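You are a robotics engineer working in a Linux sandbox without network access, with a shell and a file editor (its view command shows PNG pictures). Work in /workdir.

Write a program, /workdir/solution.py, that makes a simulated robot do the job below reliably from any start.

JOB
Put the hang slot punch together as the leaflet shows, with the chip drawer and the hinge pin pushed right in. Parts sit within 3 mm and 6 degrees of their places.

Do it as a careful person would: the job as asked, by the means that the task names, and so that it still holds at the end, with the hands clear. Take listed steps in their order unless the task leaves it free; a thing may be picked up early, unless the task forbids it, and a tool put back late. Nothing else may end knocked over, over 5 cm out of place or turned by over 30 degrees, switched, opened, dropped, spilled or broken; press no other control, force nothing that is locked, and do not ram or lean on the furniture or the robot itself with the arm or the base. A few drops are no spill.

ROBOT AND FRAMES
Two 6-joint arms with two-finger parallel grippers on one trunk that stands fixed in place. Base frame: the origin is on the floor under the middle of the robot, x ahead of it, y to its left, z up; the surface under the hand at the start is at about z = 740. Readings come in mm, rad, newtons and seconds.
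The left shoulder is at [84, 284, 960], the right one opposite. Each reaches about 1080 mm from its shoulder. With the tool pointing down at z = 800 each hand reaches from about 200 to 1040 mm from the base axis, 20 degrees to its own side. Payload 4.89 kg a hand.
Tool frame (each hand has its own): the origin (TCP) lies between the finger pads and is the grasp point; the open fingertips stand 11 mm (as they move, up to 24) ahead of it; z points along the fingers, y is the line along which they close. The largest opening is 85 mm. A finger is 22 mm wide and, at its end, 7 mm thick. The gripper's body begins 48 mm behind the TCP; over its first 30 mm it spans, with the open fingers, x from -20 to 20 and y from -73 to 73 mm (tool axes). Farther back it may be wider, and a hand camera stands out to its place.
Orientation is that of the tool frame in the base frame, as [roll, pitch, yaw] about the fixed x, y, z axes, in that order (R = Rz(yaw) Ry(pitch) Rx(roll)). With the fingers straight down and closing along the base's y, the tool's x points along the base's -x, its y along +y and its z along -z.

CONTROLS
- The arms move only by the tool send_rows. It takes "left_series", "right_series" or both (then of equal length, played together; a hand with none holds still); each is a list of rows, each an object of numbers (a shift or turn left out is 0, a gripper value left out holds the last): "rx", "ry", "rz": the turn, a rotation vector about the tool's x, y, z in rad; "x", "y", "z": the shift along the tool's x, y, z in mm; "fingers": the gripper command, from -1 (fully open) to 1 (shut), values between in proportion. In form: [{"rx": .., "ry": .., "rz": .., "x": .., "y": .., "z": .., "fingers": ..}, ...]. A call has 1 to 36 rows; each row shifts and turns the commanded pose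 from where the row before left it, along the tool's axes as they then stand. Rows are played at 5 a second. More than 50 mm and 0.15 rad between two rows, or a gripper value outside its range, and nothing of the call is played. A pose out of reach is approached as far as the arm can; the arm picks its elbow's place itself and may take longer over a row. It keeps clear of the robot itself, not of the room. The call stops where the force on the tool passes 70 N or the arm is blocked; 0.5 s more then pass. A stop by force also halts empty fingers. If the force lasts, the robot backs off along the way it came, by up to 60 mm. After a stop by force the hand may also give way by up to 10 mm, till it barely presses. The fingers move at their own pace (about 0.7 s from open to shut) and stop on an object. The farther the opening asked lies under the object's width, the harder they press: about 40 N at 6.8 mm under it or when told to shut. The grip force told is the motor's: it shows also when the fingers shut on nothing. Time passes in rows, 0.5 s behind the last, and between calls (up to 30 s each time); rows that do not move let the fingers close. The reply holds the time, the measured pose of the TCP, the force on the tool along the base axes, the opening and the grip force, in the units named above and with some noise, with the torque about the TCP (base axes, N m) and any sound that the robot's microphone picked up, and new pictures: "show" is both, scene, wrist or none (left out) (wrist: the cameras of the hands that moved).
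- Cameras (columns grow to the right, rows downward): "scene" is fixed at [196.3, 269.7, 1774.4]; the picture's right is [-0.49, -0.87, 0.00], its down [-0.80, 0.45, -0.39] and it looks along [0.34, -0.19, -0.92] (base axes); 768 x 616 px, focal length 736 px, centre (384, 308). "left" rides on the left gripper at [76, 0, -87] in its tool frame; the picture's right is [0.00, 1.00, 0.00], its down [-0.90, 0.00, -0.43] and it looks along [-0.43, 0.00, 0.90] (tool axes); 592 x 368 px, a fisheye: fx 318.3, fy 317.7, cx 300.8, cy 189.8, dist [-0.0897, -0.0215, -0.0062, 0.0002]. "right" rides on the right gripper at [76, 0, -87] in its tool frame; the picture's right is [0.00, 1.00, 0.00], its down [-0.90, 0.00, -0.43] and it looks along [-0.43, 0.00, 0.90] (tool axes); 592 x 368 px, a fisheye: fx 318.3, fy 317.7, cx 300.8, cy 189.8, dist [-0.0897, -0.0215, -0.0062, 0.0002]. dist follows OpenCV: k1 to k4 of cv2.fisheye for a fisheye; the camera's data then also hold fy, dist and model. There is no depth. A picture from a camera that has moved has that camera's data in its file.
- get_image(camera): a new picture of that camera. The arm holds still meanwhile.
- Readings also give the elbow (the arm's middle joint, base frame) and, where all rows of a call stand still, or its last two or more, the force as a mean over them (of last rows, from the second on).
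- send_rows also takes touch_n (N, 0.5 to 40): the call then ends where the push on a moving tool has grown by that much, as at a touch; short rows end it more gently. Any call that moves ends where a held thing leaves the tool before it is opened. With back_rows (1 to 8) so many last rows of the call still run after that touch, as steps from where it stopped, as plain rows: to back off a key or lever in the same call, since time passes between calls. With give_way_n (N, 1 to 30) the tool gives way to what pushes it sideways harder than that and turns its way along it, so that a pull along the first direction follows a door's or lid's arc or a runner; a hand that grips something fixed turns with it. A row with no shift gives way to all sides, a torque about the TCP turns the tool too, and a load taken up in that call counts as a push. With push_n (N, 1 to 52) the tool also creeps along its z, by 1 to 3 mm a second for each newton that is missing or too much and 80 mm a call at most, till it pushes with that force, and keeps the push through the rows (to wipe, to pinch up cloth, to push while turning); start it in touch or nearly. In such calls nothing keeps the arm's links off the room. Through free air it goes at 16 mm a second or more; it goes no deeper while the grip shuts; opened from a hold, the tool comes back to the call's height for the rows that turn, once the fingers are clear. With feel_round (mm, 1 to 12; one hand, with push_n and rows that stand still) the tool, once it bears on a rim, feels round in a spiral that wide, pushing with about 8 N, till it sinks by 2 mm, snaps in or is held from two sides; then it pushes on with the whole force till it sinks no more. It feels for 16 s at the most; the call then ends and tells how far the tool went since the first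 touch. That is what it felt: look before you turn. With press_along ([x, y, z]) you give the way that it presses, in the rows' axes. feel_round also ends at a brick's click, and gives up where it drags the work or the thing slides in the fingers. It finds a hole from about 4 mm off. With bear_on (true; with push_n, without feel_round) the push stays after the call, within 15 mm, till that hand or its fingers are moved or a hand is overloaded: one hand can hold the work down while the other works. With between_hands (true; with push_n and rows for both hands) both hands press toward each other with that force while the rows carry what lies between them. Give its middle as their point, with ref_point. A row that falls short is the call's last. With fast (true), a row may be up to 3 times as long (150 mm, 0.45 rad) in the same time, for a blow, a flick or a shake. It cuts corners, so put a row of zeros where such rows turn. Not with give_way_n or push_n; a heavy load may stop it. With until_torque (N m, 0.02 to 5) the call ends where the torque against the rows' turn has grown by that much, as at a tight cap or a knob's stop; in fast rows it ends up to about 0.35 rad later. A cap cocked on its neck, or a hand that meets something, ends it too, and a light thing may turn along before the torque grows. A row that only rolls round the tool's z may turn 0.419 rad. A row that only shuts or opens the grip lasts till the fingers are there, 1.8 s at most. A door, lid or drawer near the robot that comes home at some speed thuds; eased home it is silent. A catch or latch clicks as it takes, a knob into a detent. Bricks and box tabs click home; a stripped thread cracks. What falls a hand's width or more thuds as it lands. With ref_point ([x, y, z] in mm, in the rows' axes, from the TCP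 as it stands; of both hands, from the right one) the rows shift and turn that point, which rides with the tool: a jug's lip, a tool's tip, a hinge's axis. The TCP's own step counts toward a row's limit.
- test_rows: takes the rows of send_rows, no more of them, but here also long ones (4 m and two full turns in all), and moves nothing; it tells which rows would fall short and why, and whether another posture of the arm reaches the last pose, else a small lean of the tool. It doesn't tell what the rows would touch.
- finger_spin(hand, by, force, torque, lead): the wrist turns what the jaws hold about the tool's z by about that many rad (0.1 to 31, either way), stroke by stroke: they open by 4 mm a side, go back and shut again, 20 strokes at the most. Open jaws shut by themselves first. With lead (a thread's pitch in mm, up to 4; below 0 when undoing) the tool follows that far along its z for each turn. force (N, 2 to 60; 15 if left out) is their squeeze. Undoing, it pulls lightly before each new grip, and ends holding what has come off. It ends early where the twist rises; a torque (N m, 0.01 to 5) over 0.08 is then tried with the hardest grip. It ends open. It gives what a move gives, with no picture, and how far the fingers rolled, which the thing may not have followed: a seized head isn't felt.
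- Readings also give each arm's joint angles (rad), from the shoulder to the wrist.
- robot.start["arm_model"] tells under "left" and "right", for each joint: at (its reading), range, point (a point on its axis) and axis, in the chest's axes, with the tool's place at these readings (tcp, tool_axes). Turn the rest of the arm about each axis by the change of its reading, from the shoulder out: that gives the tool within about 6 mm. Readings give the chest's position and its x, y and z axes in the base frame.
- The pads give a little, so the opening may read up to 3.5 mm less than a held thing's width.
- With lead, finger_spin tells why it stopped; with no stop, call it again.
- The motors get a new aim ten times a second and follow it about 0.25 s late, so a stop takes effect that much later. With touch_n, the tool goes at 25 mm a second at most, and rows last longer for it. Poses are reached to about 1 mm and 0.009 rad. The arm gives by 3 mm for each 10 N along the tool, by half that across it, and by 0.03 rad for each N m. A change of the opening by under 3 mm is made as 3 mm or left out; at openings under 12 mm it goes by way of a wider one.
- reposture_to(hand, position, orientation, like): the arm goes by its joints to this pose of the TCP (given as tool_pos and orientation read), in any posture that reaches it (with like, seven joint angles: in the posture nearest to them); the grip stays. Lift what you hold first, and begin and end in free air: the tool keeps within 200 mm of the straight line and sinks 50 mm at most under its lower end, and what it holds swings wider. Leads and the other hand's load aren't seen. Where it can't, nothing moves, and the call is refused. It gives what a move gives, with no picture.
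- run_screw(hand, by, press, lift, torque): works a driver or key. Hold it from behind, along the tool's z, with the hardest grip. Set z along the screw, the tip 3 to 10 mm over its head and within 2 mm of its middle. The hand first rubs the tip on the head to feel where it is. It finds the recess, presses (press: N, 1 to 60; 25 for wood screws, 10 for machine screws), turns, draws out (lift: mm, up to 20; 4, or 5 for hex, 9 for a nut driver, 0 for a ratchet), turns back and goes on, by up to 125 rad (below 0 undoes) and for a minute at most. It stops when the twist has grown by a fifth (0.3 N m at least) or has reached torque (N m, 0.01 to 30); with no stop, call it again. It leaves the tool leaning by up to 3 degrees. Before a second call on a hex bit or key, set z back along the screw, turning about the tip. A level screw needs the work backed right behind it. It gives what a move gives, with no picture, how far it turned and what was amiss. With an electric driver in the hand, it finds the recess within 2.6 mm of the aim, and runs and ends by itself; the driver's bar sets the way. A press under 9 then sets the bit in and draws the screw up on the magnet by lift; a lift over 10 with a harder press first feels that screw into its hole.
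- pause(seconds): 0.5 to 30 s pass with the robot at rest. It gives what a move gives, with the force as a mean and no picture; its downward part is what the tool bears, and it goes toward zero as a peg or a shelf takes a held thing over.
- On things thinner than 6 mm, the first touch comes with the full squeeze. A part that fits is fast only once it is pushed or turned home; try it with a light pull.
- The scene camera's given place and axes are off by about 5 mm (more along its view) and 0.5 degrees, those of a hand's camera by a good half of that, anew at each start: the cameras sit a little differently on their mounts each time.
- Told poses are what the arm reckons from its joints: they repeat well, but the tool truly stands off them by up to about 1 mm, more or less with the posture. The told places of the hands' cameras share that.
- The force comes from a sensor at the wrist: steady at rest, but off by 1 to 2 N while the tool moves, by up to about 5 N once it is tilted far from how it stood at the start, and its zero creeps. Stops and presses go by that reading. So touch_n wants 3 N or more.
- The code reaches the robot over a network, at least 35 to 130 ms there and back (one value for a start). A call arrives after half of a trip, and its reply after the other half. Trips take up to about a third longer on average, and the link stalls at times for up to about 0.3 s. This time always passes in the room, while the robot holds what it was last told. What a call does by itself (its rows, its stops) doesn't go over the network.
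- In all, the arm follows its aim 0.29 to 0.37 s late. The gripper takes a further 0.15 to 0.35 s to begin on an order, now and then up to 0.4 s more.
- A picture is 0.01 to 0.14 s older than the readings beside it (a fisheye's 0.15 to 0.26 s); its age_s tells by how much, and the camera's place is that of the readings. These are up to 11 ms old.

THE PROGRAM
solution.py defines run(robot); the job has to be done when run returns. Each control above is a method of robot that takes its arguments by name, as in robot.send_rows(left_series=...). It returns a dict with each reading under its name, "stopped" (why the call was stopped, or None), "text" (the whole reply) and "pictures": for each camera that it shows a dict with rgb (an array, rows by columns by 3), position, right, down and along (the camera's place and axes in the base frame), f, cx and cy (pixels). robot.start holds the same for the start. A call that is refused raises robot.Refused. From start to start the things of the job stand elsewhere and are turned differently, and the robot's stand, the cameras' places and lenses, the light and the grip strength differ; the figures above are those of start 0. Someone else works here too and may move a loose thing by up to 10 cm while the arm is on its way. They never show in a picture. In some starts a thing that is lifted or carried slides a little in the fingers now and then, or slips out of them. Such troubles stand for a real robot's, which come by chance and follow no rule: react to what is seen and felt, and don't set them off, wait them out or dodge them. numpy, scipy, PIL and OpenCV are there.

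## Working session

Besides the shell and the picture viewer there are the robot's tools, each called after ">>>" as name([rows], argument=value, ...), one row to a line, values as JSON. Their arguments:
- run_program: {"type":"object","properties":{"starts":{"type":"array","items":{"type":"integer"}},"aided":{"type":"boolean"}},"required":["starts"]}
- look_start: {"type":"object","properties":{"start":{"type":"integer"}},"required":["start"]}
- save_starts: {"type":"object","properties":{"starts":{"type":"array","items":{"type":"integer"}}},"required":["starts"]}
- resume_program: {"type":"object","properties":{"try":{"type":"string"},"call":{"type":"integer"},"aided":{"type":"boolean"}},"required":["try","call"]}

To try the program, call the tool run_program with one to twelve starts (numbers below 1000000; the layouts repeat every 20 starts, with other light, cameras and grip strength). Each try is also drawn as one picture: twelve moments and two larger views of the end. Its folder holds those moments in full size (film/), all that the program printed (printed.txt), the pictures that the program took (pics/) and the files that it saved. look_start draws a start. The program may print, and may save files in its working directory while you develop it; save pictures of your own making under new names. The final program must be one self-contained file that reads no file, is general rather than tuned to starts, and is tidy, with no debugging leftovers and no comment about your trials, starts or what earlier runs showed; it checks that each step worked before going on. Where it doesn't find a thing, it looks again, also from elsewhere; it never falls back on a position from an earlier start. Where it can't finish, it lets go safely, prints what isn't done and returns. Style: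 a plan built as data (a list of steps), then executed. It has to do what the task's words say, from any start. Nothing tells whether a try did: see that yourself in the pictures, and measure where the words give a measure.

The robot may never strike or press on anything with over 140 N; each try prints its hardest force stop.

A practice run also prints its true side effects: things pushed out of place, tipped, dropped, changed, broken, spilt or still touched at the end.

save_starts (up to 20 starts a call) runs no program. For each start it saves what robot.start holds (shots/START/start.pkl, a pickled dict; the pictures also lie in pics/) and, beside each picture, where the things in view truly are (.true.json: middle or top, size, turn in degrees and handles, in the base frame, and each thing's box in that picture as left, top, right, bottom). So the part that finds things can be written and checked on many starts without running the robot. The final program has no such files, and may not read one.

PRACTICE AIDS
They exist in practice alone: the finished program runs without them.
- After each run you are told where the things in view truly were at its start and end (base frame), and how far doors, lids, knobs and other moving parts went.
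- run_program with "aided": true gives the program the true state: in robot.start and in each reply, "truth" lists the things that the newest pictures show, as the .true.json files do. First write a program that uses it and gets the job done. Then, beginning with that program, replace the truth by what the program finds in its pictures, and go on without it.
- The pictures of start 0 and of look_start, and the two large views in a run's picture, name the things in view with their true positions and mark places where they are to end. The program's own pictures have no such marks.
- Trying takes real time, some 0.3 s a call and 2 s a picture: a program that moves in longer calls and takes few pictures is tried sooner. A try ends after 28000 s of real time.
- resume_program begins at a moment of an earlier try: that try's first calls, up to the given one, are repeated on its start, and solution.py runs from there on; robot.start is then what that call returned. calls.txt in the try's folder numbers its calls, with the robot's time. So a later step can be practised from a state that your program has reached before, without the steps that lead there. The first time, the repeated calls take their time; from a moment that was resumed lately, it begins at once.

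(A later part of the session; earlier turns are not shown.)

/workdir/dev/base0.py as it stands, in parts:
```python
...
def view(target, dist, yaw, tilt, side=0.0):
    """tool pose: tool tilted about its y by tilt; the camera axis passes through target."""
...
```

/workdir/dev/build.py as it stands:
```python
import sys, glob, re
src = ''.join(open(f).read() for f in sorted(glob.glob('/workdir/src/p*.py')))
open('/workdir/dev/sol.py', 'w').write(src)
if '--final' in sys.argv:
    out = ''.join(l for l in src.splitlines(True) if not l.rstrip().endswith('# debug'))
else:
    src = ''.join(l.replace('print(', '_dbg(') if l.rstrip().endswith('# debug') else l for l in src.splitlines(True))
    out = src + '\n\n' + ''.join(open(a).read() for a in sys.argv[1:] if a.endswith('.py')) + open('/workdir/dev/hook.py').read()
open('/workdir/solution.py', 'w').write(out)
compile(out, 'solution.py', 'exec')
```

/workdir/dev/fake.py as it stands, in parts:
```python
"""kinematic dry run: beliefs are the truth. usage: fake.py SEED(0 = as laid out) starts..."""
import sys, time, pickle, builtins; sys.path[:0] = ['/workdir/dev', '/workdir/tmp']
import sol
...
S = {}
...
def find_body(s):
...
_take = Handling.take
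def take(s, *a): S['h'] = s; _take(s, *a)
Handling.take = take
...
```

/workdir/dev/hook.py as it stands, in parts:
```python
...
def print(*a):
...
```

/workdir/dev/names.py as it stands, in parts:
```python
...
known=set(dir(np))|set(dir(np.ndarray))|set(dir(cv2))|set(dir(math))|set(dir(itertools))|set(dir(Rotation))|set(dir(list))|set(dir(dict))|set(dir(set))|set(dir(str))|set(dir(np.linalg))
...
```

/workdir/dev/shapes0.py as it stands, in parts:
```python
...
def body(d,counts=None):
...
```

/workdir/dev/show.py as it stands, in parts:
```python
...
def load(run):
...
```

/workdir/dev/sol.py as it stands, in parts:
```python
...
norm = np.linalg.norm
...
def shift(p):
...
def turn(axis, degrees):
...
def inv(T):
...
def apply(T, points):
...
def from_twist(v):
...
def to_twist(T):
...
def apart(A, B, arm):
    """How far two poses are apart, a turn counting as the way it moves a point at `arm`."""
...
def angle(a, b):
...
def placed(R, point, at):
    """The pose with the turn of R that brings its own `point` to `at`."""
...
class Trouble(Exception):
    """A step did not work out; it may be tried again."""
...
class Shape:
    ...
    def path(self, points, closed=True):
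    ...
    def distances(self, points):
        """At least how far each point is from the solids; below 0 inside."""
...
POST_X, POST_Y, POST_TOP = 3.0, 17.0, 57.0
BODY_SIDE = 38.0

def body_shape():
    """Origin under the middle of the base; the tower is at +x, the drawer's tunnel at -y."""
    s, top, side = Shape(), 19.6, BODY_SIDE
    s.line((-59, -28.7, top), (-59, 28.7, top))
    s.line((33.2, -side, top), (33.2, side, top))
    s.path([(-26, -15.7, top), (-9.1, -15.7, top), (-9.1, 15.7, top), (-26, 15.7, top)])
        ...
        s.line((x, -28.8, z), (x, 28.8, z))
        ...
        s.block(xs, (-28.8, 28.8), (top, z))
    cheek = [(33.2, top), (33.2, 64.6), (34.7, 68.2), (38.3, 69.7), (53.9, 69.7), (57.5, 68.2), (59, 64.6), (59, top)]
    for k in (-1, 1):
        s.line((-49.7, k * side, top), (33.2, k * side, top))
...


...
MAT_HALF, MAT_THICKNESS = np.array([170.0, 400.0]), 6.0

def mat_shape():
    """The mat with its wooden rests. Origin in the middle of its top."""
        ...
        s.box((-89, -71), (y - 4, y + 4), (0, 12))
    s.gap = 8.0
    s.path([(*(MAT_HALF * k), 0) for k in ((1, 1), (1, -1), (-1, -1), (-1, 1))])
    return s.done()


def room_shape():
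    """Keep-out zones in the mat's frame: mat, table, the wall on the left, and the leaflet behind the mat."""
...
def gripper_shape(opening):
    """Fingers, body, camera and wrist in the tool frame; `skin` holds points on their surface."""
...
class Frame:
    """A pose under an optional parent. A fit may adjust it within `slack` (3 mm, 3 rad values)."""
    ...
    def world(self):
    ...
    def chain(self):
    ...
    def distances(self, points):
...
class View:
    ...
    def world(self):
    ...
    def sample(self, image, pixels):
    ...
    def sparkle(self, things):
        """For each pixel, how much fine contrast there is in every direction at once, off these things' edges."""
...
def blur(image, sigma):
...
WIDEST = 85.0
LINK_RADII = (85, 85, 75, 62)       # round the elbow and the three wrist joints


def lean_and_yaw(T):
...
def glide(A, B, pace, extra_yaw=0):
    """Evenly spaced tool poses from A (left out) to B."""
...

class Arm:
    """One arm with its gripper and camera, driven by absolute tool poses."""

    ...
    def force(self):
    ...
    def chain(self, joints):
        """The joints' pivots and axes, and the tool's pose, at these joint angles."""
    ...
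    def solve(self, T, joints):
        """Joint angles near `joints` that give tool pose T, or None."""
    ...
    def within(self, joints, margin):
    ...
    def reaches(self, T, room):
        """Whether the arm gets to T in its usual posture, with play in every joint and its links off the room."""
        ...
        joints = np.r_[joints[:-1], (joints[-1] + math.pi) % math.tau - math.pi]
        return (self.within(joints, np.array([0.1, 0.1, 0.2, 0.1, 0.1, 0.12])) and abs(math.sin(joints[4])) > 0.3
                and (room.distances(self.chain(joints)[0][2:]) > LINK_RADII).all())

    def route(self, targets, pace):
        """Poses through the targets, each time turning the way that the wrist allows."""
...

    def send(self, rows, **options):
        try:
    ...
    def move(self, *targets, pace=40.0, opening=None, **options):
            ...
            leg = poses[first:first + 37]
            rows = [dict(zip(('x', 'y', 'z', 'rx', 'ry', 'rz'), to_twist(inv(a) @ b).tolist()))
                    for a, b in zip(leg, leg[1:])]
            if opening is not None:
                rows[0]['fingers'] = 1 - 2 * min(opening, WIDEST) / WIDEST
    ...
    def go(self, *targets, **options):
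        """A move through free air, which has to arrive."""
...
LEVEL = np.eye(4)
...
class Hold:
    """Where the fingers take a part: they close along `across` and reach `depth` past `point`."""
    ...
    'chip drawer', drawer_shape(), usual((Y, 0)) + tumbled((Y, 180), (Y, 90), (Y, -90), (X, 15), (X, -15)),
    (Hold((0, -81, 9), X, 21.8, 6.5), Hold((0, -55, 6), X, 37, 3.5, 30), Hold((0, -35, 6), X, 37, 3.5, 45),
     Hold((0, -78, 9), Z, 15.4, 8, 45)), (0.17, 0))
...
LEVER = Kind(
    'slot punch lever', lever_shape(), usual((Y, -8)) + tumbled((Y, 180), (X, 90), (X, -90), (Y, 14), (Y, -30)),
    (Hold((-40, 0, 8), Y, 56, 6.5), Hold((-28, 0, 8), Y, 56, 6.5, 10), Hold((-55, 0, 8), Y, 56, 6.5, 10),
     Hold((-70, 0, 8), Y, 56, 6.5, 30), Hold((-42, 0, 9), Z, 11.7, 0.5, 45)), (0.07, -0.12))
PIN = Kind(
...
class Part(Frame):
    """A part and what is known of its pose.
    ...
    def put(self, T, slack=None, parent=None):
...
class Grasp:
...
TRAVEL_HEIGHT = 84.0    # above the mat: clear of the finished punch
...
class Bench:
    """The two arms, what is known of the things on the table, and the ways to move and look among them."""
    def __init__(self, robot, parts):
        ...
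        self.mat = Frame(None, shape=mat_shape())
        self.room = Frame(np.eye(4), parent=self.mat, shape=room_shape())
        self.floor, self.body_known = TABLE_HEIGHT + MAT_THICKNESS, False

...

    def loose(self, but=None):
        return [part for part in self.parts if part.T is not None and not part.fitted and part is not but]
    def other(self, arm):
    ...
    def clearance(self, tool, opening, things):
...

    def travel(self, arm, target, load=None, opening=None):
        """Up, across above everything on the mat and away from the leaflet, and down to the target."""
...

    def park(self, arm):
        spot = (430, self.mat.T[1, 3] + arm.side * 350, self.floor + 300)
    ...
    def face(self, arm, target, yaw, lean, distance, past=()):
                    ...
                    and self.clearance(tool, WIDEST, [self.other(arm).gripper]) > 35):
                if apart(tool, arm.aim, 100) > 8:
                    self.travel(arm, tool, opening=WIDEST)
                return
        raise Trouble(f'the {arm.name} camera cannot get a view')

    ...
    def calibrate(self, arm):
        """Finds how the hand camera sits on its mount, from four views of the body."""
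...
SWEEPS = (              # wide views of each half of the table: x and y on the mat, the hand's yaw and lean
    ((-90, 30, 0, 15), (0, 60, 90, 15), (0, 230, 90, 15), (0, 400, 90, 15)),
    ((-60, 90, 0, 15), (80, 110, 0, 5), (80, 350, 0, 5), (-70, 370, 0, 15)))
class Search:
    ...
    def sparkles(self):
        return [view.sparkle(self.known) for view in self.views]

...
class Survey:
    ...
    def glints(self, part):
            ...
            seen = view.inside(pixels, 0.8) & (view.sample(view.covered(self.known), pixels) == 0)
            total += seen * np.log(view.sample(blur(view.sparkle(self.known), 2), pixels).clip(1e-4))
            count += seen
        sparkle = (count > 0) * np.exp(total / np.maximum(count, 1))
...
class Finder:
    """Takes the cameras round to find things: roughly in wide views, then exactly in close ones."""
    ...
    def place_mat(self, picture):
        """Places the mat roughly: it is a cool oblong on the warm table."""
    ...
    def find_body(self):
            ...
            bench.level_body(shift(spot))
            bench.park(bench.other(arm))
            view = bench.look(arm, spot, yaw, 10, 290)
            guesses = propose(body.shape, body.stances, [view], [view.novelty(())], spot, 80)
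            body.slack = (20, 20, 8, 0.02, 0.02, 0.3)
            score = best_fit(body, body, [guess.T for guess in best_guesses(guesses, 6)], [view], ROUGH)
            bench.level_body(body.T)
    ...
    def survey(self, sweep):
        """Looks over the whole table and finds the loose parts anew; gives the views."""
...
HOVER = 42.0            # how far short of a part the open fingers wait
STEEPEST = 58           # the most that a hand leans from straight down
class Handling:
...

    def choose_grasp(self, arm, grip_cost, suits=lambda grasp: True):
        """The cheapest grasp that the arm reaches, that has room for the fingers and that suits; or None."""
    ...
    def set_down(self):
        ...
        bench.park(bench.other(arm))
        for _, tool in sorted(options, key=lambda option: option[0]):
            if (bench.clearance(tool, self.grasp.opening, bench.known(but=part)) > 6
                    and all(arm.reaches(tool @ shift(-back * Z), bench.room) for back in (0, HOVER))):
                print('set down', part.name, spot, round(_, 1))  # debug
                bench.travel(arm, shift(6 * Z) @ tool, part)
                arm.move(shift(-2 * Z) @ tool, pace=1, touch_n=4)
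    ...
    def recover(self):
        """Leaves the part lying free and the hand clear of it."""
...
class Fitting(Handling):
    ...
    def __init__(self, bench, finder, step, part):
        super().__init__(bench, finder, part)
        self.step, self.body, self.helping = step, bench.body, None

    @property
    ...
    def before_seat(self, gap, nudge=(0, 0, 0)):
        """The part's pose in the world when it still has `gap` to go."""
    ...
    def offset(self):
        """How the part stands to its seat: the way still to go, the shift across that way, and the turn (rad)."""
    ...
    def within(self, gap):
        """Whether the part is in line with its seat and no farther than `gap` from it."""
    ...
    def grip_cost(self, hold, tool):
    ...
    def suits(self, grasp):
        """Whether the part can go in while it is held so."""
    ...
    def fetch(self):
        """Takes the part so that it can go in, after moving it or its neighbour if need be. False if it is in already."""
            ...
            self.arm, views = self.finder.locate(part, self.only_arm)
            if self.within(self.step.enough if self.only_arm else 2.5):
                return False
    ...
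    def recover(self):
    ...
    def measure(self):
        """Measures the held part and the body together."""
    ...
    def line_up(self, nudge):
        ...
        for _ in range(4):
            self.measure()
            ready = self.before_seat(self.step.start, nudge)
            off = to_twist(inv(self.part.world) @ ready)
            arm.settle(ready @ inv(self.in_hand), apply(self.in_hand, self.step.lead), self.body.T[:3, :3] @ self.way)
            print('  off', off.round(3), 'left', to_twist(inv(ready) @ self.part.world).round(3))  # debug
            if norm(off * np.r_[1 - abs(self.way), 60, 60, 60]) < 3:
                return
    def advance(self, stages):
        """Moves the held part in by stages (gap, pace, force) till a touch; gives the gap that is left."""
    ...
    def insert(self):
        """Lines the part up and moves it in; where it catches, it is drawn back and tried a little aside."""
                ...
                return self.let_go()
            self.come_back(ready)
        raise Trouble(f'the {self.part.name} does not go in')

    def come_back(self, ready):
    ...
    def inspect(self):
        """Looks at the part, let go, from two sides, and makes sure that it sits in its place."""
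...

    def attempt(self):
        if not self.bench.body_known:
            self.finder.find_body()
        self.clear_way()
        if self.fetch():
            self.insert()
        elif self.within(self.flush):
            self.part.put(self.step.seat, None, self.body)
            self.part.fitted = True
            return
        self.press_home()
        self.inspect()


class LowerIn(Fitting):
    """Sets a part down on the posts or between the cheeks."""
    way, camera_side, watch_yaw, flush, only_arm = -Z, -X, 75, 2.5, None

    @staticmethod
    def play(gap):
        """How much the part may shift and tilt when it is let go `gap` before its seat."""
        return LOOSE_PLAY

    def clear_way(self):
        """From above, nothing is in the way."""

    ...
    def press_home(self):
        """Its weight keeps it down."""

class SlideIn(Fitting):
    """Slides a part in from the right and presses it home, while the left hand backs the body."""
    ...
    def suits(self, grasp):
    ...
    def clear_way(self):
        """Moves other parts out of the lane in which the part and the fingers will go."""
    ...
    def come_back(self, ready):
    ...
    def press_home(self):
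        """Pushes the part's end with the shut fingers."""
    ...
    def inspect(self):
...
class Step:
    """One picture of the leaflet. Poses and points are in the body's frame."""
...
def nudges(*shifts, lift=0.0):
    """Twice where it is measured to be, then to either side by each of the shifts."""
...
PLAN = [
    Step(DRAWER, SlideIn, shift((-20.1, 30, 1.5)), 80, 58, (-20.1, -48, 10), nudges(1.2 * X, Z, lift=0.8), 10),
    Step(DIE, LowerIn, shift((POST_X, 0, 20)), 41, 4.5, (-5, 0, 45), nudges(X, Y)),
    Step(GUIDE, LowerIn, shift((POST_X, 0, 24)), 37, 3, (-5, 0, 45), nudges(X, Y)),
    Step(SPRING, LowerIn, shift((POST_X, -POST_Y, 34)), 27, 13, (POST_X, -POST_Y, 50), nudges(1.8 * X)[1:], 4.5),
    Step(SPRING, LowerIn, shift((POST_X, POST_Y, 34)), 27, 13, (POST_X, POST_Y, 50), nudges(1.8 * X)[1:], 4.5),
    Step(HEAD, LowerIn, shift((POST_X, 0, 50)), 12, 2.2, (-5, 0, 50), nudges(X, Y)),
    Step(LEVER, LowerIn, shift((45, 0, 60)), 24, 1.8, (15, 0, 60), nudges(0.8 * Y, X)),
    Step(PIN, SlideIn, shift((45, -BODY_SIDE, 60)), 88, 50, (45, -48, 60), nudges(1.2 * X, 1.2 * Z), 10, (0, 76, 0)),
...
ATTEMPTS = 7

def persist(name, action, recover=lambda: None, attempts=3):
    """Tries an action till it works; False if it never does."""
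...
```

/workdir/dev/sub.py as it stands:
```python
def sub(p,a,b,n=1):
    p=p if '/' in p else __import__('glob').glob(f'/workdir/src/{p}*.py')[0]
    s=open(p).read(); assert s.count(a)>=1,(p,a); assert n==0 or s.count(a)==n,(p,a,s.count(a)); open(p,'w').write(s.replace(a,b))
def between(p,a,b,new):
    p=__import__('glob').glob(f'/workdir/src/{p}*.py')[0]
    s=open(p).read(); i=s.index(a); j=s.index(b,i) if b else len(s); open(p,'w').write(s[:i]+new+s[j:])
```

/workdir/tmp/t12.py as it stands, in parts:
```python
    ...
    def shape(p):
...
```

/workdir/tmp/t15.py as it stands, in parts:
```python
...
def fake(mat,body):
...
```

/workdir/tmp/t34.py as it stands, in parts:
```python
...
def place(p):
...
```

```bash
cd /workdir && cp -r src src_old4 && cat > tmp/e1.py <<'E'
import sys; sys.path.insert(0,'/workdir/dev')
from sub import *
# --- A: ask the robot
sub('p4','''LINK_RADII = (85, 85, 75, 62)       # round the elbow and the three wrist joints
''','''LINK_RADII = (85, 85, 75, 62)       # round the elbow and the three wrist joints
LEAST_REACH = 165.0                 # of the wrist, from the axis that the arm stands on
''')
sub('p4','''class Arm:
''','''def rows_along(poses):
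    return [dict(zip(('x', 'y', 'z', 'rx', 'ry', 'rz'), to_twist(inv(a) @ b).tolist()))
            for a, b in zip(poses, poses[1:])]


class Arm:
''')
between('p4','''        return (self.within(joints, np.array([0.1''','''    def route(''','''        pivots = self.chain(joints)[0]
        return (self.within(joints, np.array([0.1, 0.1, 0.2, 0.1, 0.1, 0.12])) and abs(math.sin(joints[4])) > 0.3
                and norm((pivots[4] - pivots[0])[:2]) > LEAST_REACH and (room.distances(pivots[2:]) > LINK_RADII).all())

''')
sub('p4','''    def send(self, rows''','''    def allows(self, *targets):
        """Whether the robot, which keeps clear of itself, would take the arm through the targets."""
        with suppress(Trouble, self.robot.Refused):
            poses = self.route(targets, 100)
            some = [poses[round(i)] for i in np.linspace(0, len(poses) - 1, min(len(poses), 37))]
            text = self.robot.test_rows(**{self.name + '_series': rows_along(some)})['text']
            print('   refused', self.name, targets[-1][:3, 3].round(), text[:150]) if 'fall short' in text else 0  # debug
            return 'fall short' not in text
        return False

    def send(self, rows''')
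sub('p4','''            rows = [dict(zip(('x', 'y', 'z', 'rx', 'ry', 'rz'), to_twist(inv(a) @ b).tolist()))
                    for a, b in zip(leg, leg[1:])]
''','''            rows = rows_along(leg)
''')
between('p6','    def travel(','    def park(','''    def way(self, arm, target, load=None):
        """Up, and across above everything on the mat and away from the leaflet, till over the target."""
        points = gripper_shape(0 if load is None else round(arm.opening)).skin
        if load is not None:
            points = np.vstack([points, apply(load.parent.T @ load.T, load.shape.corners)])
        hang = max(-(points @ T[2, :3]).min() for T in [arm.aim, *glide(arm.aim, target, 100)])
        height = self.floor + TRAVEL_HEIGHT + hang
        start, end = (shift(max(0, height - T[2, 3]) * Z) @ T for T in (arm.aim, target))
        if start[2, 3] > end[2, 3] + 100:
            end = shift((start[2, 3] - end[2, 3]) * Z) @ end
        if angle(start[:3, 0], end[:3, 0]) < 30:
            return start, end
        return start, *(shift(min(0, self.mat.T[0, 3] + 60 - T[0, 3]) * X) @ T for T in (start, end)), end

    def travel(self, arm, target, load=None, opening=None):
        way = self.way(arm, target, load)
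        if load is None:
            arm.go(*way, target, pace=45, opening=opening)
        else:
            arm.go(*way, shift(min(25, way[-1][2, 3] - target[2, 3]) * Z) @ target, pace=28)
            arm.go(target, pace=5, touch_n=10)

    def gets_to(self, arm, target, *further):
        """Whether the arm can travel to the target, and go on from there, once the other arm is parked."""
        self.park(self.other(arm))
        return arm.allows(*self.way(arm, target), target, *further)

''')
sub('p6','''                if apart(tool, arm.aim, 100) > 8:
                    self.travel(arm, tool, opening=WIDEST)
                return
''','''                if apart(tool, arm.aim, 100) < 8:
                    return
                if arm.allows(*self.way(arm, tool), tool):
                    return self.travel(arm, tool, opening=WIDEST)
''')
# --- B: the mat's rim does not hide a sparkle
sub('p2','def mat_shape():','def mat_shape(rim=True):')
sub('p2','''    s.gap = 8.0
    s.path([(*(MAT_HALF * k), 0) for k in ((1, 1), (1, -1), (-1, -1), (-1, 1))])
''','''    if rim:
        s.gap = 8.0
        s.path([(*(MAT_HALF * k), 0) for k in ((1, 1), (1, -1), (-1, -1), (-1, 1))])
''')
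sub('p6','''        self.room = Frame(np.eye(4), parent=self.mat, shape=room_shape())
''','''        self.rests = Frame(LEVEL, parent=self.mat, shape=mat_shape(rim=False))
        self.room = Frame(LEVEL, parent=self.mat, shape=room_shape())
''')
sub('p6','''    def loose(self''','''    def upstanding(self, but=None):
        return [self.rests if thing is self.mat else thing for thing in self.known(but)]

    def loose(self''')
sub('p7','[view.sparkle(self.known) for view in self.views]','[view.sparkle(self.bench.upstanding(but=self.part)) for view in self.views]')
sub('p7','''            total += seen * np.log(view.sample(blur(view.sparkle(self.known), 2), pixels).clip(1e-4))
''','''            total += seen * np.log(view.sample(blur(view.sparkle(self.bench.upstanding()), 2), pixels).clip(1e-4))
''')
# --- E: drawer hold, wider openings
sub('p5','Hold((0, -81, 9), X, 21.8, 6.5)','Hold((0, -82.3, 9), X, 21.8, 6.5)')
between('p8','    def choose_grasp(','    def take(','''    def picks(self, grip_cost):
        """Every way to take the part as it lies, the cheapest first: cost, hold, tool on the part and in the world."""
        options, lying = [], self.part.world @ np.array(self.part.kind.twins)
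        for hold, tool in self.part.kind.grips:
            picks = lying @ tool
            leans = np.degrees(np.arccos(-picks[:, 2, 2].clip(-1, 1)))
            rolls = np.degrees(np.arcsin(picks[:, 2, 1].clip(-1, 1)))
            costs = grip_cost(hold, tool) + (leans ** 2 + rolls ** 2) / 90 + 3 * (1 + picks[:, 0, 0])
            options += [(costs[i], hold, tool, picks[i])
                        for i in np.flatnonzero((leans < STEEPEST) & (abs(rolls) < 35) & (costs < np.inf))]
        return sorted(options, key=lambda option: option[0])

    def variants(self, arm, hold, tool, pick, near, budget):
        """The grasps about one pick that have room for the fingers and cost under `budget` more, the cheapest first."""
        bench, found = self.bench, []
        for aside in (0, -4, 4, -8, 8):
            for shy in np.arange(0, 4.3, 0.6):
                move = shift((aside, 0, -shy))
                cost = 3 * abs(aside) + 6 * shy + 60 * (shy > max(0, hold.depth - 0.5))
                if cost < budget and bench.clearance(pick @ move, hold.width, [bench.room, *near]) > 0.9:
                    break
            else:
                continue
            if bench.clearance(pick @ move, hold.width + 5, [self.part]) < 1.6:
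                continue
            for gap, narrowness in ((10, 0), (7, 2), (4, 14)):
                grasp = Grasp(arm, pick @ move, inv(tool @ move), hold, hold.width + 2 * gap)
                room = min(bench.clearance(grasp.pick @ shift(-back * Z), grasp.opening, near)
                           for back in (0, 14, 28, HOVER))
                if room > 0.7:
                    found.append((cost + narrowness + 8 * max(0, 8 - room), grasp))
                if room > 8:
                    break
        return sorted((option for option in found if option[0] < budget), key=lambda option: option[0])

    def choose_grasp(self, arm, grip_cost, suits=lambda grasp: True):
        """The cheapest grasp that the arm reaches, that has room for the fingers and that suits; or None."""
        bench, best, least = self.bench, None, np.inf
        near = [t for t in bench.known(but=self.part) if t is bench.mat or t.distances([self.part.centre])[0] < 220]
        for cost, hold, tool, pick in self.picks(grip_cost):
            if cost >= least:
                break
            cost += sum(80 / (1 + (apart(pick, other, 25) / 8) ** 2) for other in self.failed)
            if cost < least and all(arm.reaches(pick @ shift(-back * Z), bench.room) for back in (0, HOVER)):
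                more, grasp = next((option for option in self.variants(arm, hold, tool, pick, near, least - cost)
                                    if suits(option[1])), (0, None))
                if grasp and bench.gets_to(arm, grasp.pick @ shift(-HOVER * Z), grasp.pick):
                    best, least = grasp, cost + more
        print('   grasp cost', round(least, 1))  # debug
        return best

''')
sub('p8','''        bench.park(bench.other(arm))
        for _, tool in sorted(options, key=lambda option: option[0]):
            if (bench.clearance(tool, self.grasp.opening, bench.known(but=part)) > 6
                    and all(arm.reaches(tool @ shift(-back * Z), bench.room) for back in (0, HOVER))):
''','''        for _, tool in sorted(options, key=lambda option: option[0]):
            if (bench.clearance(tool, self.grasp.opening, bench.known(but=part)) > 6
                    and all(arm.reaches(tool @ shift(-back * Z), bench.room) for back in (0, HOVER))
                    and bench.gets_to(arm, tool)):
''')
# --- C, D
sub('p8','''        self.step, self.body, self.helping = step, bench.body, None
''','''        self.step, self.body, self.helping, self.viewpoint = step, bench.body, None, None
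        self.done, self.failures = False, 0
        self.drawn_back = False     # it has caught and been drawn back, which may have disturbed the parts under it
''')
sub('p8','''            if self.within(self.step.enough if self.only_arm else 2.5):''','''            if self.within(self.step.enough if self.only_arm else self.flush):''')
sub('p8','''            self.measure()
            ready = self.before_seat(self.step.start, nudge)
''','''            self.measure()
            held = replace(self.grasp, in_hand=self.in_hand)
            if norm(to_twist(inv(self.grasp.in_hand) @ held.in_hand)[3:]) > 0.2 and not self.suits(held):
                raise Trouble(f'the {self.part.name} has turned in the fingers')
            ready = self.before_seat(self.step.start, nudge)
''')
sub('p8','''            self.come_back(ready)
        raise''','''            self.drawn_back = True
            self.come_back(ready)
        raise''')
between('p8','    def attempt(self):','class LowerIn','''    def attempt(self):
        if not self.bench.body_known:
            self.finder.find_body()
        self.clear_way()
        fetched = self.fetch()
        if fetched:
            self.insert()
        if fetched or not self.within(self.flush):
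            self.press_home()
            self.inspect()
        else:
            self.part.put(self.step.seat, None, self.body)
        self.viewpoint = inv(self.body.T) @ self.arm.aim
        self.done, self.drawn_back, self.part.fitted = True, False, True

    def check_again(self):
        """Makes sure that the part is still in its place. If it is not, the step has to be done again."""
        self.bench.park(self.watcher)
        self.bench.travel(self.arm, self.body.T @ self.viewpoint)
        self.done, self.drawn_back = False, True
        self.inspect()
        self.done, self.drawn_back = True, False


''')
sub('p8','''    """Sets a part down on the posts or between the cheeks."""''','''    """Sets a part down on the posts."""''')
sub('p8','''class SlideIn(Fitting):''','''class RockIn(LowerIn):
    """Sets a part down between the cheeks: one edge dips in first and is drawn up to its cheek, the other follows."""
    flush = 1.0

    def go_in(self):
        arm, (along, across) = self.arm, self.body.T[:3, :2].T
        ready, weight = arm.aim, arm.force[2]
        edge = apply(self.part.world, self.step.lead)
        dip = edge[2] - self.bench.floor - CHEEK_TOP + 2.9

        def rocked(roll, aside, down):
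            return shift(aside * across - down * Z) @ placed(turn(along, roll), edge, edge) @ ready

        entered = (arm.move(rocked(6, 2.4, 0), rocked(6, 2.4, dip), pace=1.5, touch_n=self.step.touch)
                   and arm.move(rocked(6, -1.6, dip), pace=1.5)
                   and arm.move(rocked(0, -1.6, dip), rocked(0, -0.4, dip + 4), pace=1, touch_n=self.step.touch))
        print('  rock', entered, round(self.offset()[0], 1), arm.force, weight, arm.readings['stopped'])  # debug
        return self.advance([(-2, 2.2, 7)]) if entered and arm.force[2] < weight + 2.7 else self.offset()[0]


class SlideIn(Fitting):''')
sub('p2','BODY_SIDE = 38.0','BODY_SIDE, CHEEK_TOP = 38.0, 69.7')
sub('p2','''    cheek = [(33.2, top), (33.2, 64.6), (34.7, 68.2), (38.3, 69.7), (53.9, 69.7), (57.5, 68.2), (59, 64.6), (59, top)]
''','''    cheek = [(33.2, top), (33.2, 64.6), (34.7, 68.2), (38.3, CHEEK_TOP),
             (53.9, CHEEK_TOP), (57.5, 68.2), (59, 64.6), (59, top)]
''')
sub('p5','''(Hold((-40, 0, 8), Y, 56, 6.5), Hold((-28, 0, 8), Y, 56, 6.5, 10), Hold((-55, 0, 8), Y, 56, 6.5, 10),
     Hold((-70, 0, 8), Y, 56, 6.5, 30),''','''(Hold((-33, 0, 8), Y, 56, 6.5), Hold((-45, 0, 8), Y, 56, 6.5, 10), Hold((-57, 0, 8), Y, 56, 6.5, 25),
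     Hold((-70, 0, 8), Y, 56, 6.5, 45),''')
sub('p9','''    Step(LEVER, LowerIn, shift((45, 0, 60)), 24, 1.8, (15, 0, 60), nudges(0.8 * Y, X)),''','''    Step(LEVER, RockIn, shift((45, 0, 60)), 24, 1.8, (15, 0, 60), nudges(X, 1.5 * Y), 4, (0, -28, -9.6)),''')
between('p9','def persist(',None,'''def persist(name, action, attempts=3):
    """Tries an action till it works; False if it never does."""
    for _ in range(attempts):
        print('==', name)  # debug
        try:
            action()
            return True
        except Trouble as trouble:
            print(f'{name}: {trouble}')
    return False


def prepare(bench, finder):
    """Finds mat and body, tunes the hand cameras on the body, and looks the loose parts over."""
    finder.place_mat(bench.robot.start['pictures']['scene'])
    finder.find_body()
    for arm in bench.arms:
        bench.park(bench.other(arm))
        bench.calibrate(arm)
    finder.survey(SWEEPS[0])


def assemble(fittings):
    """Carries out the first step that is open, again and again, till none is or that one has failed too often."""
    while True:
        earlier = list(itertools.takewhile(lambda fitting: fitting.done, fittings))
        if len(earlier) == len(fittings) or fittings[len(earlier)].failures == ATTEMPTS:
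            return
        fitting = fittings[len(earlier)]
        print('==', fitting.part.name)  # debug
        try:
            if fitting.drawn_back:
                for under in earlier:
                    if under.part.kind is earlier[-1].part.kind:
                        under.check_again()
                fitting.drawn_back = False
            fitting.attempt()
        except Trouble as trouble:
            print(f'{fitting.part.name}: {trouble}')
            fitting.failures += 1
            fitting.recover()


def run(robot):
    bench = Bench(robot, [Part(step.kind, step.track) for step in PLAN])
    finder = Finder(bench)
    fittings = [step.skill(bench, finder, step, part) for step, part in zip(PLAN, bench.parts)]
    if persist('looking round', lambda: prepare(bench, finder)):
        assemble(fittings)
    if fittings[-1].done and not persist('last look at the drawer', fittings[0].check_again, attempts=1):
        assemble(fittings)
    for arm in bench.arms:
        persist(f'clearing the {arm.name} hand', lambda: bench.park(arm))
    not_done = [fitting.part.name for fitting in fittings if not fitting.done]
    print('Not done: ' + ', '.join(not_done) if not_done else 'The punch is put together.')
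''')
E
python3 tmp/e1.py && python3 dev/build.py && python3 dev/names.py; cat dev/fake.py
```

```text
undefined set()
attrs never set {'Refused', 'equations', 'get_image', 'normal', 'stride_tricks', 'sliding_window_view', 'send_rows', 'test_rows', 'uniform', 'default_rng'}
unused set() attrs unread set()
long lines [924, 1700, 1881, 1915]
"""kinematic dry run: beliefs are the truth. usage: fake.py SEED(0 = as laid out) starts..."""
import sys, time, pickle, builtins; sys.path[:0] = ['/workdir/dev', '/workdir/tmp']
import sol
from data import *
from t17 import true_pose
VERBOSE = '-v' in sys.argv
if not VERBOSE:
    sol.print = lambda *a: builtins.print('   ', *a) if (isinstance(a[0], str) and (':' in a[0] or a[0].startswith(('set down', 'Not')))) or (a[0] == '   grasp cost' and a[1] > 60) else 0
S = {}
class Fake:
    class Refused(Exception): pass
    def __init__(self, n):
        self.start = pickle.load(open(f'/workdir/shots/{n}/start.pkl', 'rb')); self.r = dict(self.start); self.t = 0; self.n = 0; self.pics = 0
        self.arms = {s: Arm(self, self.r, s) for s in ('left', 'right')}; self.worst = {}
    def get_image(self, camera):
        self.pics += 1
        return dict(pictures={camera: self.start['pictures'][camera]})
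    def send_rows(self, touch_n=None, **kw):
        (key, rows), = kw.items(); s = key[:-7]; a = self.arms[s]; T = a.tool; self.n += 1
        q = np.array(self.r[s + '_joint angles']); b = S['bench']; w = self.r[s + '_grip_width']
        for row in rows:
            v = [row.get(k, 0) for k in ('x', 'y', 'z', 'rx', 'ry', 'rz')]
            assert norm(v[:3]) <= 50 and norm(v[3:]) <= 0.15, v
            T = T @ from_twist(v); self.t += max(0.2, norm(v[:3]) / 25 if touch_n else 0)
            j = a.solve(T, q[a.moving])
            assert j is not None and a.within(j, 0), ('reach', s, T, j)
            q[a.moving] = j
            if 'fingers' in row:
                w = 42.5 * (1 - row['fingers']); h = S.get('h')
                if w < 1 and h is not None and h.grasp is not None: w = h.grasp.hold.width - 1
            if b.body.T is not None:
                held = [p for p in b.parts if p.T is not None and p.parent is not None and p.parent.parent is b.arms[s == 'right'].hand]
                skin = apply(T, gripper_shape(round(w)).skin)
                things = {getattr(t, 'name', 'mat'): t for t in b.known() if t not in held}; things['room'] = b.room; things['other hand'] = b.arms[s != 'right'].gripper
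                for name, t in things.items():
                    d = t.distances(skin).min()
                    for p in held:
                        if norm(v[:3]) > 6: d = min(d, t.distances(apply(T @ p.parent.T @ p.T, p.shape.corners)).min() + 1)
                    if d < (12 if norm(v[:3]) > 13 and abs(v[2]) < 0.9 * norm(v[:3]) else -1.2) and not (touch_n in (30, 7)) and not (w < 1 and t is S['h'].part):
                        k = (S['step'], s, name); self.worst[k] = min(self.worst.get(k, (99,)), (round(float(d), 1), self.n))
                piv = a.chain(j)[0]; d = (b.room.distances(piv[2:]) - LINK_RADII).min()
                if d < -8: k = (S['step'], s, 'links-room'); self.worst[k] = min(self.worst.get(k, (99,)), (round(float(d), 1), self.n))
                o = self.arms['left' if s == 'right' else 'right']; op = o.chain(np.array(self.r[o.name + '_joint angles'])[o.moving])[0]
                seg = lambda P, t: np.vstack([np.linspace(u, v, 6) for u, v in zip(P[2:], list(P[3:]) + [t[:3, 3] - 120 * t[:3, 2]])])
                d = norm(seg(piv, T)[:, None] - seg(op, o.tool)[None], axis=2).min()
                if d < 125: k = (S['step'], s, 'links-links'); self.worst[k] = min(self.worst.get(k, (999,)), (round(float(d), 1), self.n))
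            if touch_n == 30 and S['h'].pusher(0)[1, 3] < T[1, 3]: break
        self.t += 0.6
        if '-c' in sys.argv: builtins.print('      call', self.n, s, len(rows), T[:3, 3].round(), np.round(lean_and_yaw(T)[0], 2), round(lean_and_yaw(T)[1]), round(w), touch_n)
        self.r.update({s + '_tool_pos': T[:3, 3].tolist(), s + '_orientation': Rotation.from_matrix(T[:3, :3]).as_euler('xyz').tolist(),
                       s + '_joint angles': q.tolist(), s + '_grip_width': w, 'stopped': None})
        return dict(self.r)
def ok(things, views, *a, **k):
    for t in things: t.score, t.scores = 0.8, np.full(len(views), 0.8)
    return 0.8
sol.fit = ok; sol.refit = lambda t, f, s, views, *a, **k: ok([t], views)
class V:
    def __init__(s, *a): s.shake = Frame(np.eye(4)); s.world = np.eye(4)
sol.View = V
_bi = Bench.__init__
def bi(self, *a): _bi(self, *a); S['bench'] = self
Bench.__init__ = bi
Finder.place_mat = lambda s, p: setattr(s.bench.mat, 'T', shift(S['mat']))
def find_body(s):
    b = s.bench
    for a in b.arms: b.park(a)
    b.level_body(shift(S['mat'] + (42, 0, 0))); b.look(b.left, b.body.T[:3, 3], 0, 10, 290); b.body_known = True
Finder.find_body = find_body
Finder.fit_mat = lambda s, v: 0
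def assign(s, parts, views):
    for p in parts:
        if p not in S['true']:
            t = next(t for t in S['T'] if t['name'] == p.name); S['T'].remove(t); S['true'][p] = true_pose(t)[0]
        p.lay(S['true'][p])
Finder.assign = assign
def rest(b, p, T):
    """drop the part straight down onto whatever is there"""
    pts = np.vstack([p.shape.points, p.shape.corners])
    T = shift((b.floor + 100 - T[2, 3]) * Z) @ T
    for _ in range(300):
        d = min(t.distances(apply(T, pts)).min() for t in (b.room, *b.known(but=p)))
        if d < 0.1: break
        T = shift(-max(d, 0.1) * Z) @ T
    return T
def best_pose(s, part, views, spot):
    b = s.bench
    if part.T is not None: S['true'][part] = part.world
    if S['rng'] is not None and part not in S['moved']:
        S['moved'].add(part); r = S['rng']
        for _ in range(200):
            st = part.kind.stances[r.integers(len(part.kind.stances))] if S['tumble'] else None
            T0 = S['true'][part]; a = r.uniform(0, 6.28); c = apply(T0, part.shape.centre)
            R = turn(Z, r.uniform(-180, 180)) @ st.pose if st else turn(Z, r.uniform(-20, 20)) @ T0
            if st is None and part.kind in (HEAD, DIE, GUIDE, LEVER, PIN): R = turn(Z, heading(R)) @ part.kind.stances[0].pose
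            T = rest(b, part, placed(R, part.shape.centre, c + 65 * np.array([np.cos(a), np.sin(a), 0])))
            if b.room.distances(apply(T, part.shape.corners)).min() < 0.5: break
        S['true'][part] = T
        if VERBOSE: builtins.print('MOVED', part.name, apply(T, part.shape.centre).round(), T[2, :3].round(2))
    part.lay(S['true'][part]); part.scores = np.ones(2)
    return 0.8
def on_track(s, places):
    s.part.put(places[0][0], None, s.bench.body); s.part.scores = np.ones(2); return Guess(0.8, s.part.world)
Search.on_track = on_track
Finder.best_pose = best_pose; Finder.check_neighbours = lambda *a: 0
def spots(s, part): yield apply(S['true'][part], part.shape.centre) if part.T is None else part.centre
Finder.spots = spots; Finder.taken = lambda *a: False
_lose = Part.lose
def lose(s, near):
    st = min(s.kind.stances, key=lambda st: angle(st.pose[2, :3], s.world[2, :3]) + 1e-3 * st.unusual); T = s.world
    S['true'][s] = rest(S['bench'], s, placed(swing(T[:3, :3] @ st.pose[2, :3], Z) @ T, s.shape.centre, s.centre)); _lose(s, near)
Part.lose = lose
_take = Handling.take
def take(s, *a): S['h'] = s; _take(s, *a)
Handling.take = take
_att = Fitting.attempt
def att(s): S['step'] = s.part.name.split()[-1]; S['h'] = s; _att(s)
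Fitting.attempt = att
_ph = SlideIn.press_home
def ph(s): S['h'] = s; _ph(s)
SlideIn.press_home = ph
_cg = Handling.choose_grasp
def cg(s, *a):
    t0 = time.process_time(); g = _cg(s, *a); S['cg'] = max(S['cg'], time.process_time() - t0)
    if g is None: builtins.print('    no grasp', s.part.name, a[0].name, a[1].__name__, (s.part.centre - S['mat']).round(), s.part.world[2, :3].round(2), round(heading(s.part.world)))
    return g
Handling.choose_grasp = cg
if __name__ == '__main__':
    args = [int(a) for a in sys.argv[1:] if a[0] != '-']
    for n in args[1:] or range(20):
        S.update(T=layout(n), mat=mat_of(f'0_{n}'), true={}, moved=set(), step='prepare', h=None, cg=0, tumble='-t' in sys.argv,
                 rng=np.random.default_rng(args[0] * 100 + n) if args[0] else None)
        r = Fake(n); t0 = time.process_time(); builtins.print('START', n, flush=True)
        sol.run(r)
        builtins.print(f'  calls {r.n} pics {r.pics} time {r.t:.0f} cpu {time.process_time() - t0:.0f} grasp {S["cg"]:.1f}', *(f'\n      {k} {v}' for k, v in r.worst.items()), flush=True)
```

```bash
cd /workdir && export OMP_NUM_THREADS=1 OPENBLAS_NUM_THREADS=1 && python3 - <<'E'
import sys; sys.path.insert(0,'/workdir/dev')
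from sub import *
sub('/workdir/dev/fake.py','''    def send_rows(self''','''    def bad(self, a, j, T):
        piv = a.chain(j)[0]; w = piv[4]; h = apply(T, gripper_shape(85).skin)
        return norm((w - piv[0])[:2]) < max(145, 150 + 0.22 * (1200 - w[2])) or (w[2] < 1040 and ((h[:, 0] < 150) & (abs(h[:, 1]) < 170)).any())
    def test_rows(self, **kw):
        (key, rows), = kw.items(); s = key[:-7]; a = self.arms[s]; T = a.tool; q = np.array(self.r[s + '_joint angles'])[a.moving]; S['tests'] += 1
        assert 1 <= len(rows) <= 36
        for row in rows:
            T = T @ from_twist([row.get(k, 0) for k in ('x', 'y', 'z', 'rx', 'ry', 'rz')]); q = a.solve(T, q)
            if q is None or self.bad(a, q, T): return dict(text='would fall short')
        return dict(text='every row is in reach')
    def send_rows(self''')
sub('/workdir/dev/fake.py','''            q[a.moving] = j
''','''            q[a.moving] = j
            if self.bad(a, j, T): self.worst[S['step'], s, 'SELF'] = (T[:3, 3].round().tolist(), self.n)
''')
sub('/workdir/dev/fake.py',"cg=0,","cg=0, tests=0,")
sub('/workdir/dev/fake.py',"pics {r.pics}","pics {r.pics} tests {S[\"tests\"]}")
E
(python3 dev/fake.py 0 0 1 2 3 4 5 6 7 8 9 > tmp/f0.txt 2>&1 &) ; python3 dev/fake.py 0 10 11 12 13 14 15 16 17 18 19 > tmp/f1.txt 2>&1; sleep 5; cat tmp/f0.txt tmp/f1.txt | cut -c1-160
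```

```text
START 0
       grasp cost 85.6
  calls 189 pics 81 tests 63 time 518 cpu 14 grasp 1.2
START 1
       grasp cost inf
    no grasp chip drawer right grip_cost [-163. -243.    8.] [0. 0. 1.] -119
    set down chip drawer [ 392. -206.  746.] 3.0
  calls 196 pics 82 tests 60 time 542 cpu 12 grasp 0.8
START 2
  calls 188 pics 81 tests 58 time 508 cpu 8 grasp 0.1
START 3
  calls 189 pics 83 tests 60 time 516 cpu 12 grasp 0.7
START 4
  calls 187 pics 79 tests 60 time 503 cpu 13 grasp 0.8
START 5
    set down slot punch lever [ 662. -206.  746.] 1.0
  calls 199 pics 82 tests 62 time 535 cpu 13 grasp 0.2
START 6
  calls 186 pics 79 tests 56 time 505 cpu 13 grasp 0.8
START 7
  calls 185 pics 79 tests 56 time 506 cpu 12 grasp 0.2
START 8
  calls 186 pics 79 tests 59 time 506 cpu 12 grasp 0.4
START 9
  calls 184 pics 79 tests 60 time 504 cpu 12 grasp 0.5
START 10
  calls 184 pics 79 tests 57 time 494 cpu 12 grasp 0.3
START 11
       grasp cost 99.0
  calls 184 pics 79 tests 56 time 502 cpu 13 grasp 0.8 
      ('spring', 'left', 'guide block') (-3.5, 114)
START 12
  calls 183 pics 79 tests 56 time 487 cpu 10 grasp 0.8
START 13
  calls 185 pics 79 tests 57 time 506 cpu 12 grasp 1.0
START 14
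    set down return spring [392. 234. 746.] 0.0
       grasp cost inf
    no grasp chip drawer right grip_cost [-155. -124.    8.] [0. 0. 1.] -128
    set down chip drawer [ 392. -336.  746.] 0.0
  calls 208 pics 85 tests 142 time 550 cpu 20 grasp 4.8
START 15
  calls 187 pics 79 tests 58 time 504 cpu 13 grasp 0.4
START 16
    set down slot punch lever [ 612. -326.  746.] 1.0
  calls 196 pics 82 tests 62 time 520 cpu 12 grasp 0.4
START 17
  calls 186 pics 79 tests 58 time 497 cpu 13 grasp 1.4
START 18
  calls 185 pics 79 tests 57 time 495 cpu 11 grasp 0.1
START 19
  calls 185 pics 79 tests 56 time 501 cpu 12 grasp 0.1
```

```bash
cd /workdir && export OMP_NUM_THREADS=1 OPENBLAS_NUM_THREADS=1 && (python3 dev/fake.py 0 0 -v | grep -E "^==|grasp cost|^pick" | cut -c1-150) ; python3 dev/fake.py 0 11 -v | grep -E "^==|grasp cost|^pick" | cut -c1-150; grep -E "^\S+ (==|pick)|grasp cost" runs/013_start80/debug.txt runs/013_start91/debug.txt -h | cut -c1-120 | grep -v "=="
```

```text
== looking round
== chip drawer
   grasp cost 7.7
pick right [408.7 -57.4 772.4] [-0.1  0.   0. ] 89 (0, -82.3, 9) 41.8 moved [0. 0. 0.] [0.8 0.8 0.8]
== die plate
   grasp cost 0.0
pick left [444. 254. 772.] [0. 0. 0.] 0 (-13, 0, 2) 77 moved [0. 0. 0.] [0.8 0.8 0.8]
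== guide block
   grasp cost 0.0
pick left [558.  254.  772.9] [0. 0. 0.] 0 (-9, 0, 5) 77 moved [0. 0. 0.] [0.8 0.8 0.8]
== return spring
   grasp cost 0.0
pick left [511.  394.  774.9] [0. 0. 0.] 6 (0, 0, 9) 31.6 moved [0. 0. 0.] [0.8 0.8 0.8]
== return spring
   grasp cost 0.0
pick left [643.  236.  774.9] [0. 0. 0.] -3 (0, 0, 9) 31.6 moved [0. 0. 0.] [0.8 0.8 0.8]
== punch head
   grasp cost 23.8
pick left [550.2 522.5 771.4] [-0.05 -0.01  0.  ] 103 (-7, 0, 4) 77 moved [ 0. -0. -0.] [0.8 0.8 0.8]
== slot punch lever
   grasp cost 85.6
pick right [637.4 -19.  772.7] [ 0.09 -0.26  0.  ] 19 (-33, 0, 8) 76 moved [0. 0. 0.] [0.8 0.8 0.8]
== hinge pin
   grasp cost 8.1
pick right [ 415.3 -257.3  772.3] [0.05 0.01 0.  ] -80 (0, -10, 0) 27.6 moved [ 0.  0. -0.] [0.8 0.8 0.8]
== last look at the drawer
== clearing the left hand
== clearing the right hand
== looking round
== chip drawer
   grasp cost 4.8
pick right [ 453.5 -109.   772.4] [-0.01  0.1   0.  ] 4 (0, -82.3, 9) 41.8 moved [-0.  0.  0.] [0.8 0.8 0.8]
== die plate
   grasp cost 0.0
pick left [444. 154. 772.] [0. 0. 0.] 0 (-13, 0, 2) 77 moved [0. 0. 0.] [0.8 0.8 0.8]
== guide block
   grasp cost 0.0
pick left [558.  154.  772.9] [0. 0. 0.] 0 (-9, 0, 5) 77 moved [0. 0. 0.] [0.8 0.8 0.8]
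== return spring
   grasp cost 0.0
pick left [441.   55.  774.9] [0. 0. 0.] -3 (0, 0, 9) 31.6 moved [-0. -0.  0.] [0.8 0.8 0.8]
== return spring
   grasp cost 99.0
pick left [532.  383.1 764.1] [ 0.94 -0.    0.  ] -90 (0, 0, 9) 31.6 moved [ 0. -0.  0.] [0.8 0.8 0.8]
== punch head
   grasp cost 8.4
pick left [611.5 278.1 776.6] [0.09 0.36 0.  ] -14 (-7, 0, 4) 77 moved [0. 0. 0.] [0.8 0.8 0.8]
== slot punch lever
   grasp cost 5.5
pick left [646.1 127.1 773.1] [0.11 0.08 0.  ] 126 (-33, 0, 8) 76 moved [ 0.  0. -0.] [0.8 0.8 0.8]
== hinge pin
   grasp cost 21.7
pick right [ 504.3 -155.   772.3] [-0.03  0.05  0.  ] 30 (0, -10, 0) 27.6 moved [ 0. -0.  0.] [0.8 0.8 0.8]
== last look at the drawer
== clearing the left hand
== clearing the right hand
[48]    grasp cost 4.1
[50] pick right [407.8 -58.  772. ] [-0.1  0.   0. ] 89 (0, -81, 9) 35.8 moved [ 0.2  0.8 -0. ] [0.8  0.86 0.31]
[73]    grasp cost 4.4
[75] pick right [490.1 -50.1 772. ] [-0.1   0.02  0.  ] 80 (0, -81, 9) 35.8 moved [ 0.2 -0.1 -0.1] [0.84 0.91 0.87]
[108]    grasp cost 0.0
[110] pick left [443.4 254.9 770.9] [-0.01 -0.    0.  ] 0 (-13, 0, 2) 71 moved [-0.1 -0.   0. ] [0.68 0.67 0.71]
[134]    grasp cost 0.0
[136] pick left [557.2 254.9 772.5] [0. 0. 0.] 0 (-9, 0, 5) 71 moved [-0.1 -0.   0. ] [0.78 0.72 0.88]
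[160]    grasp cost 0.0
[162] pick left [642.8 237.  773.6] [ 0. -0.  0.] 0 (0, 0, 9) 25.6 moved [0.6 0.2 0.2] [0.71 0.6  0.57]
[186]    grasp cost 0.0
[188] pick left [510.  394.7 773.9] [0. 0. 0.] -1 (0, 0, 9) 25.6 moved [-0.1  0.4 -0. ] [0.67 0.71 0.7 ]
[214]    grasp cost 23.8
[216] pick left [549.3 522.  769.5] [-0.05 -0.01  0.  ] 104 (-7, 0, 4) 71 moved [-0.7 -0.2 -0. ] [0.75 0.69 0.68]
[241]    grasp cost 40.9
[243] pick right [647.4 -15.4 772.2] [-0.04  0.13  0.  ] 19 (-40, 0, 8) 70 moved [-0.1  0.5 -0. ] [0.71 0.61 0.59]
[271]    grasp cost 8.0
[273] pick right [ 417.  -258.7  771.8] [0.16 0.08 0.  ] -80 (0, -10, 0) 27.6 moved [ 1.4  0.1 -0.5] [0.7  0.61 0.75]
[44]    grasp cost 1.2
[46] pick right [ 452.1 -109.5  772.8] [0.  0.1 0. ] 4 (0, -81, 9) 35.8 moved [-0.5  0.2  0.3] [0.8  0.82 0.84]
[85]    grasp cost 0.0
[87] pick left [443.4 155.1 771.5] [ 0. -0.  0.] 0 (-13, 0, 2) 71 moved [-0.1 -0.1 -0.1] [0.69 0.66 0.84]
[110]    grasp cost 0.0
[112] pick left [557.4 154.8 773.3] [ 0. -0.  0.] 0 (-9, 0, 5) 71 moved [ 0.1 -0.1  0.2] [0.8  0.72 0.8 ]
[136]    grasp cost 0.0
[138] pick left [440.2  56.1 774.5] [ 0. -0.  0.] 5 (0, 0, 9) 25.6 moved [-0.3 -0.2 -0.1] [0.72 0.56 0.75]
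[160]    grasp cost 0.6
[162] pick right [434.1 -33.7 774.4] [0. 0. 0.] 3 (0, 0, 9) 25.6 moved [ 0.1  0.1 -0. ] [0.59 0.66 0.66]
[187]    grasp cost 88.1
[189] pick left [531.  385.8 764.6] [0.94 0.03 0.  ] -88 (0, 0, 9) 25.6 moved [ 0.1 -0.  -0. ] [0.59 0.56 0.37]
[215]    grasp cost 8.1
[217] pick left [610.8 278.9 775.9] [0.09 0.35 0.  ] -14 (-7, 0, 4) 71 moved [-0.1  0.2  0.1] [0.66 0.69 0.71]
[242]    grasp cost 5.4
[244] pick left [649.8 122.  771.8] [0.13 0.07 0.  ] 126 (-40, 0, 8) 70 moved [ 0.1 -0.1  0.3] [0.6  0.76 0.66]
[276]    grasp cost 29.8
[278] pick right [ 503.5 -153.7  773. ] [-0.21 -0.05  0.  ] 28 (0, -10, 0) 21.6 moved [-1.6  1.3 -0.1] [0.64 0.65 0.65]
```

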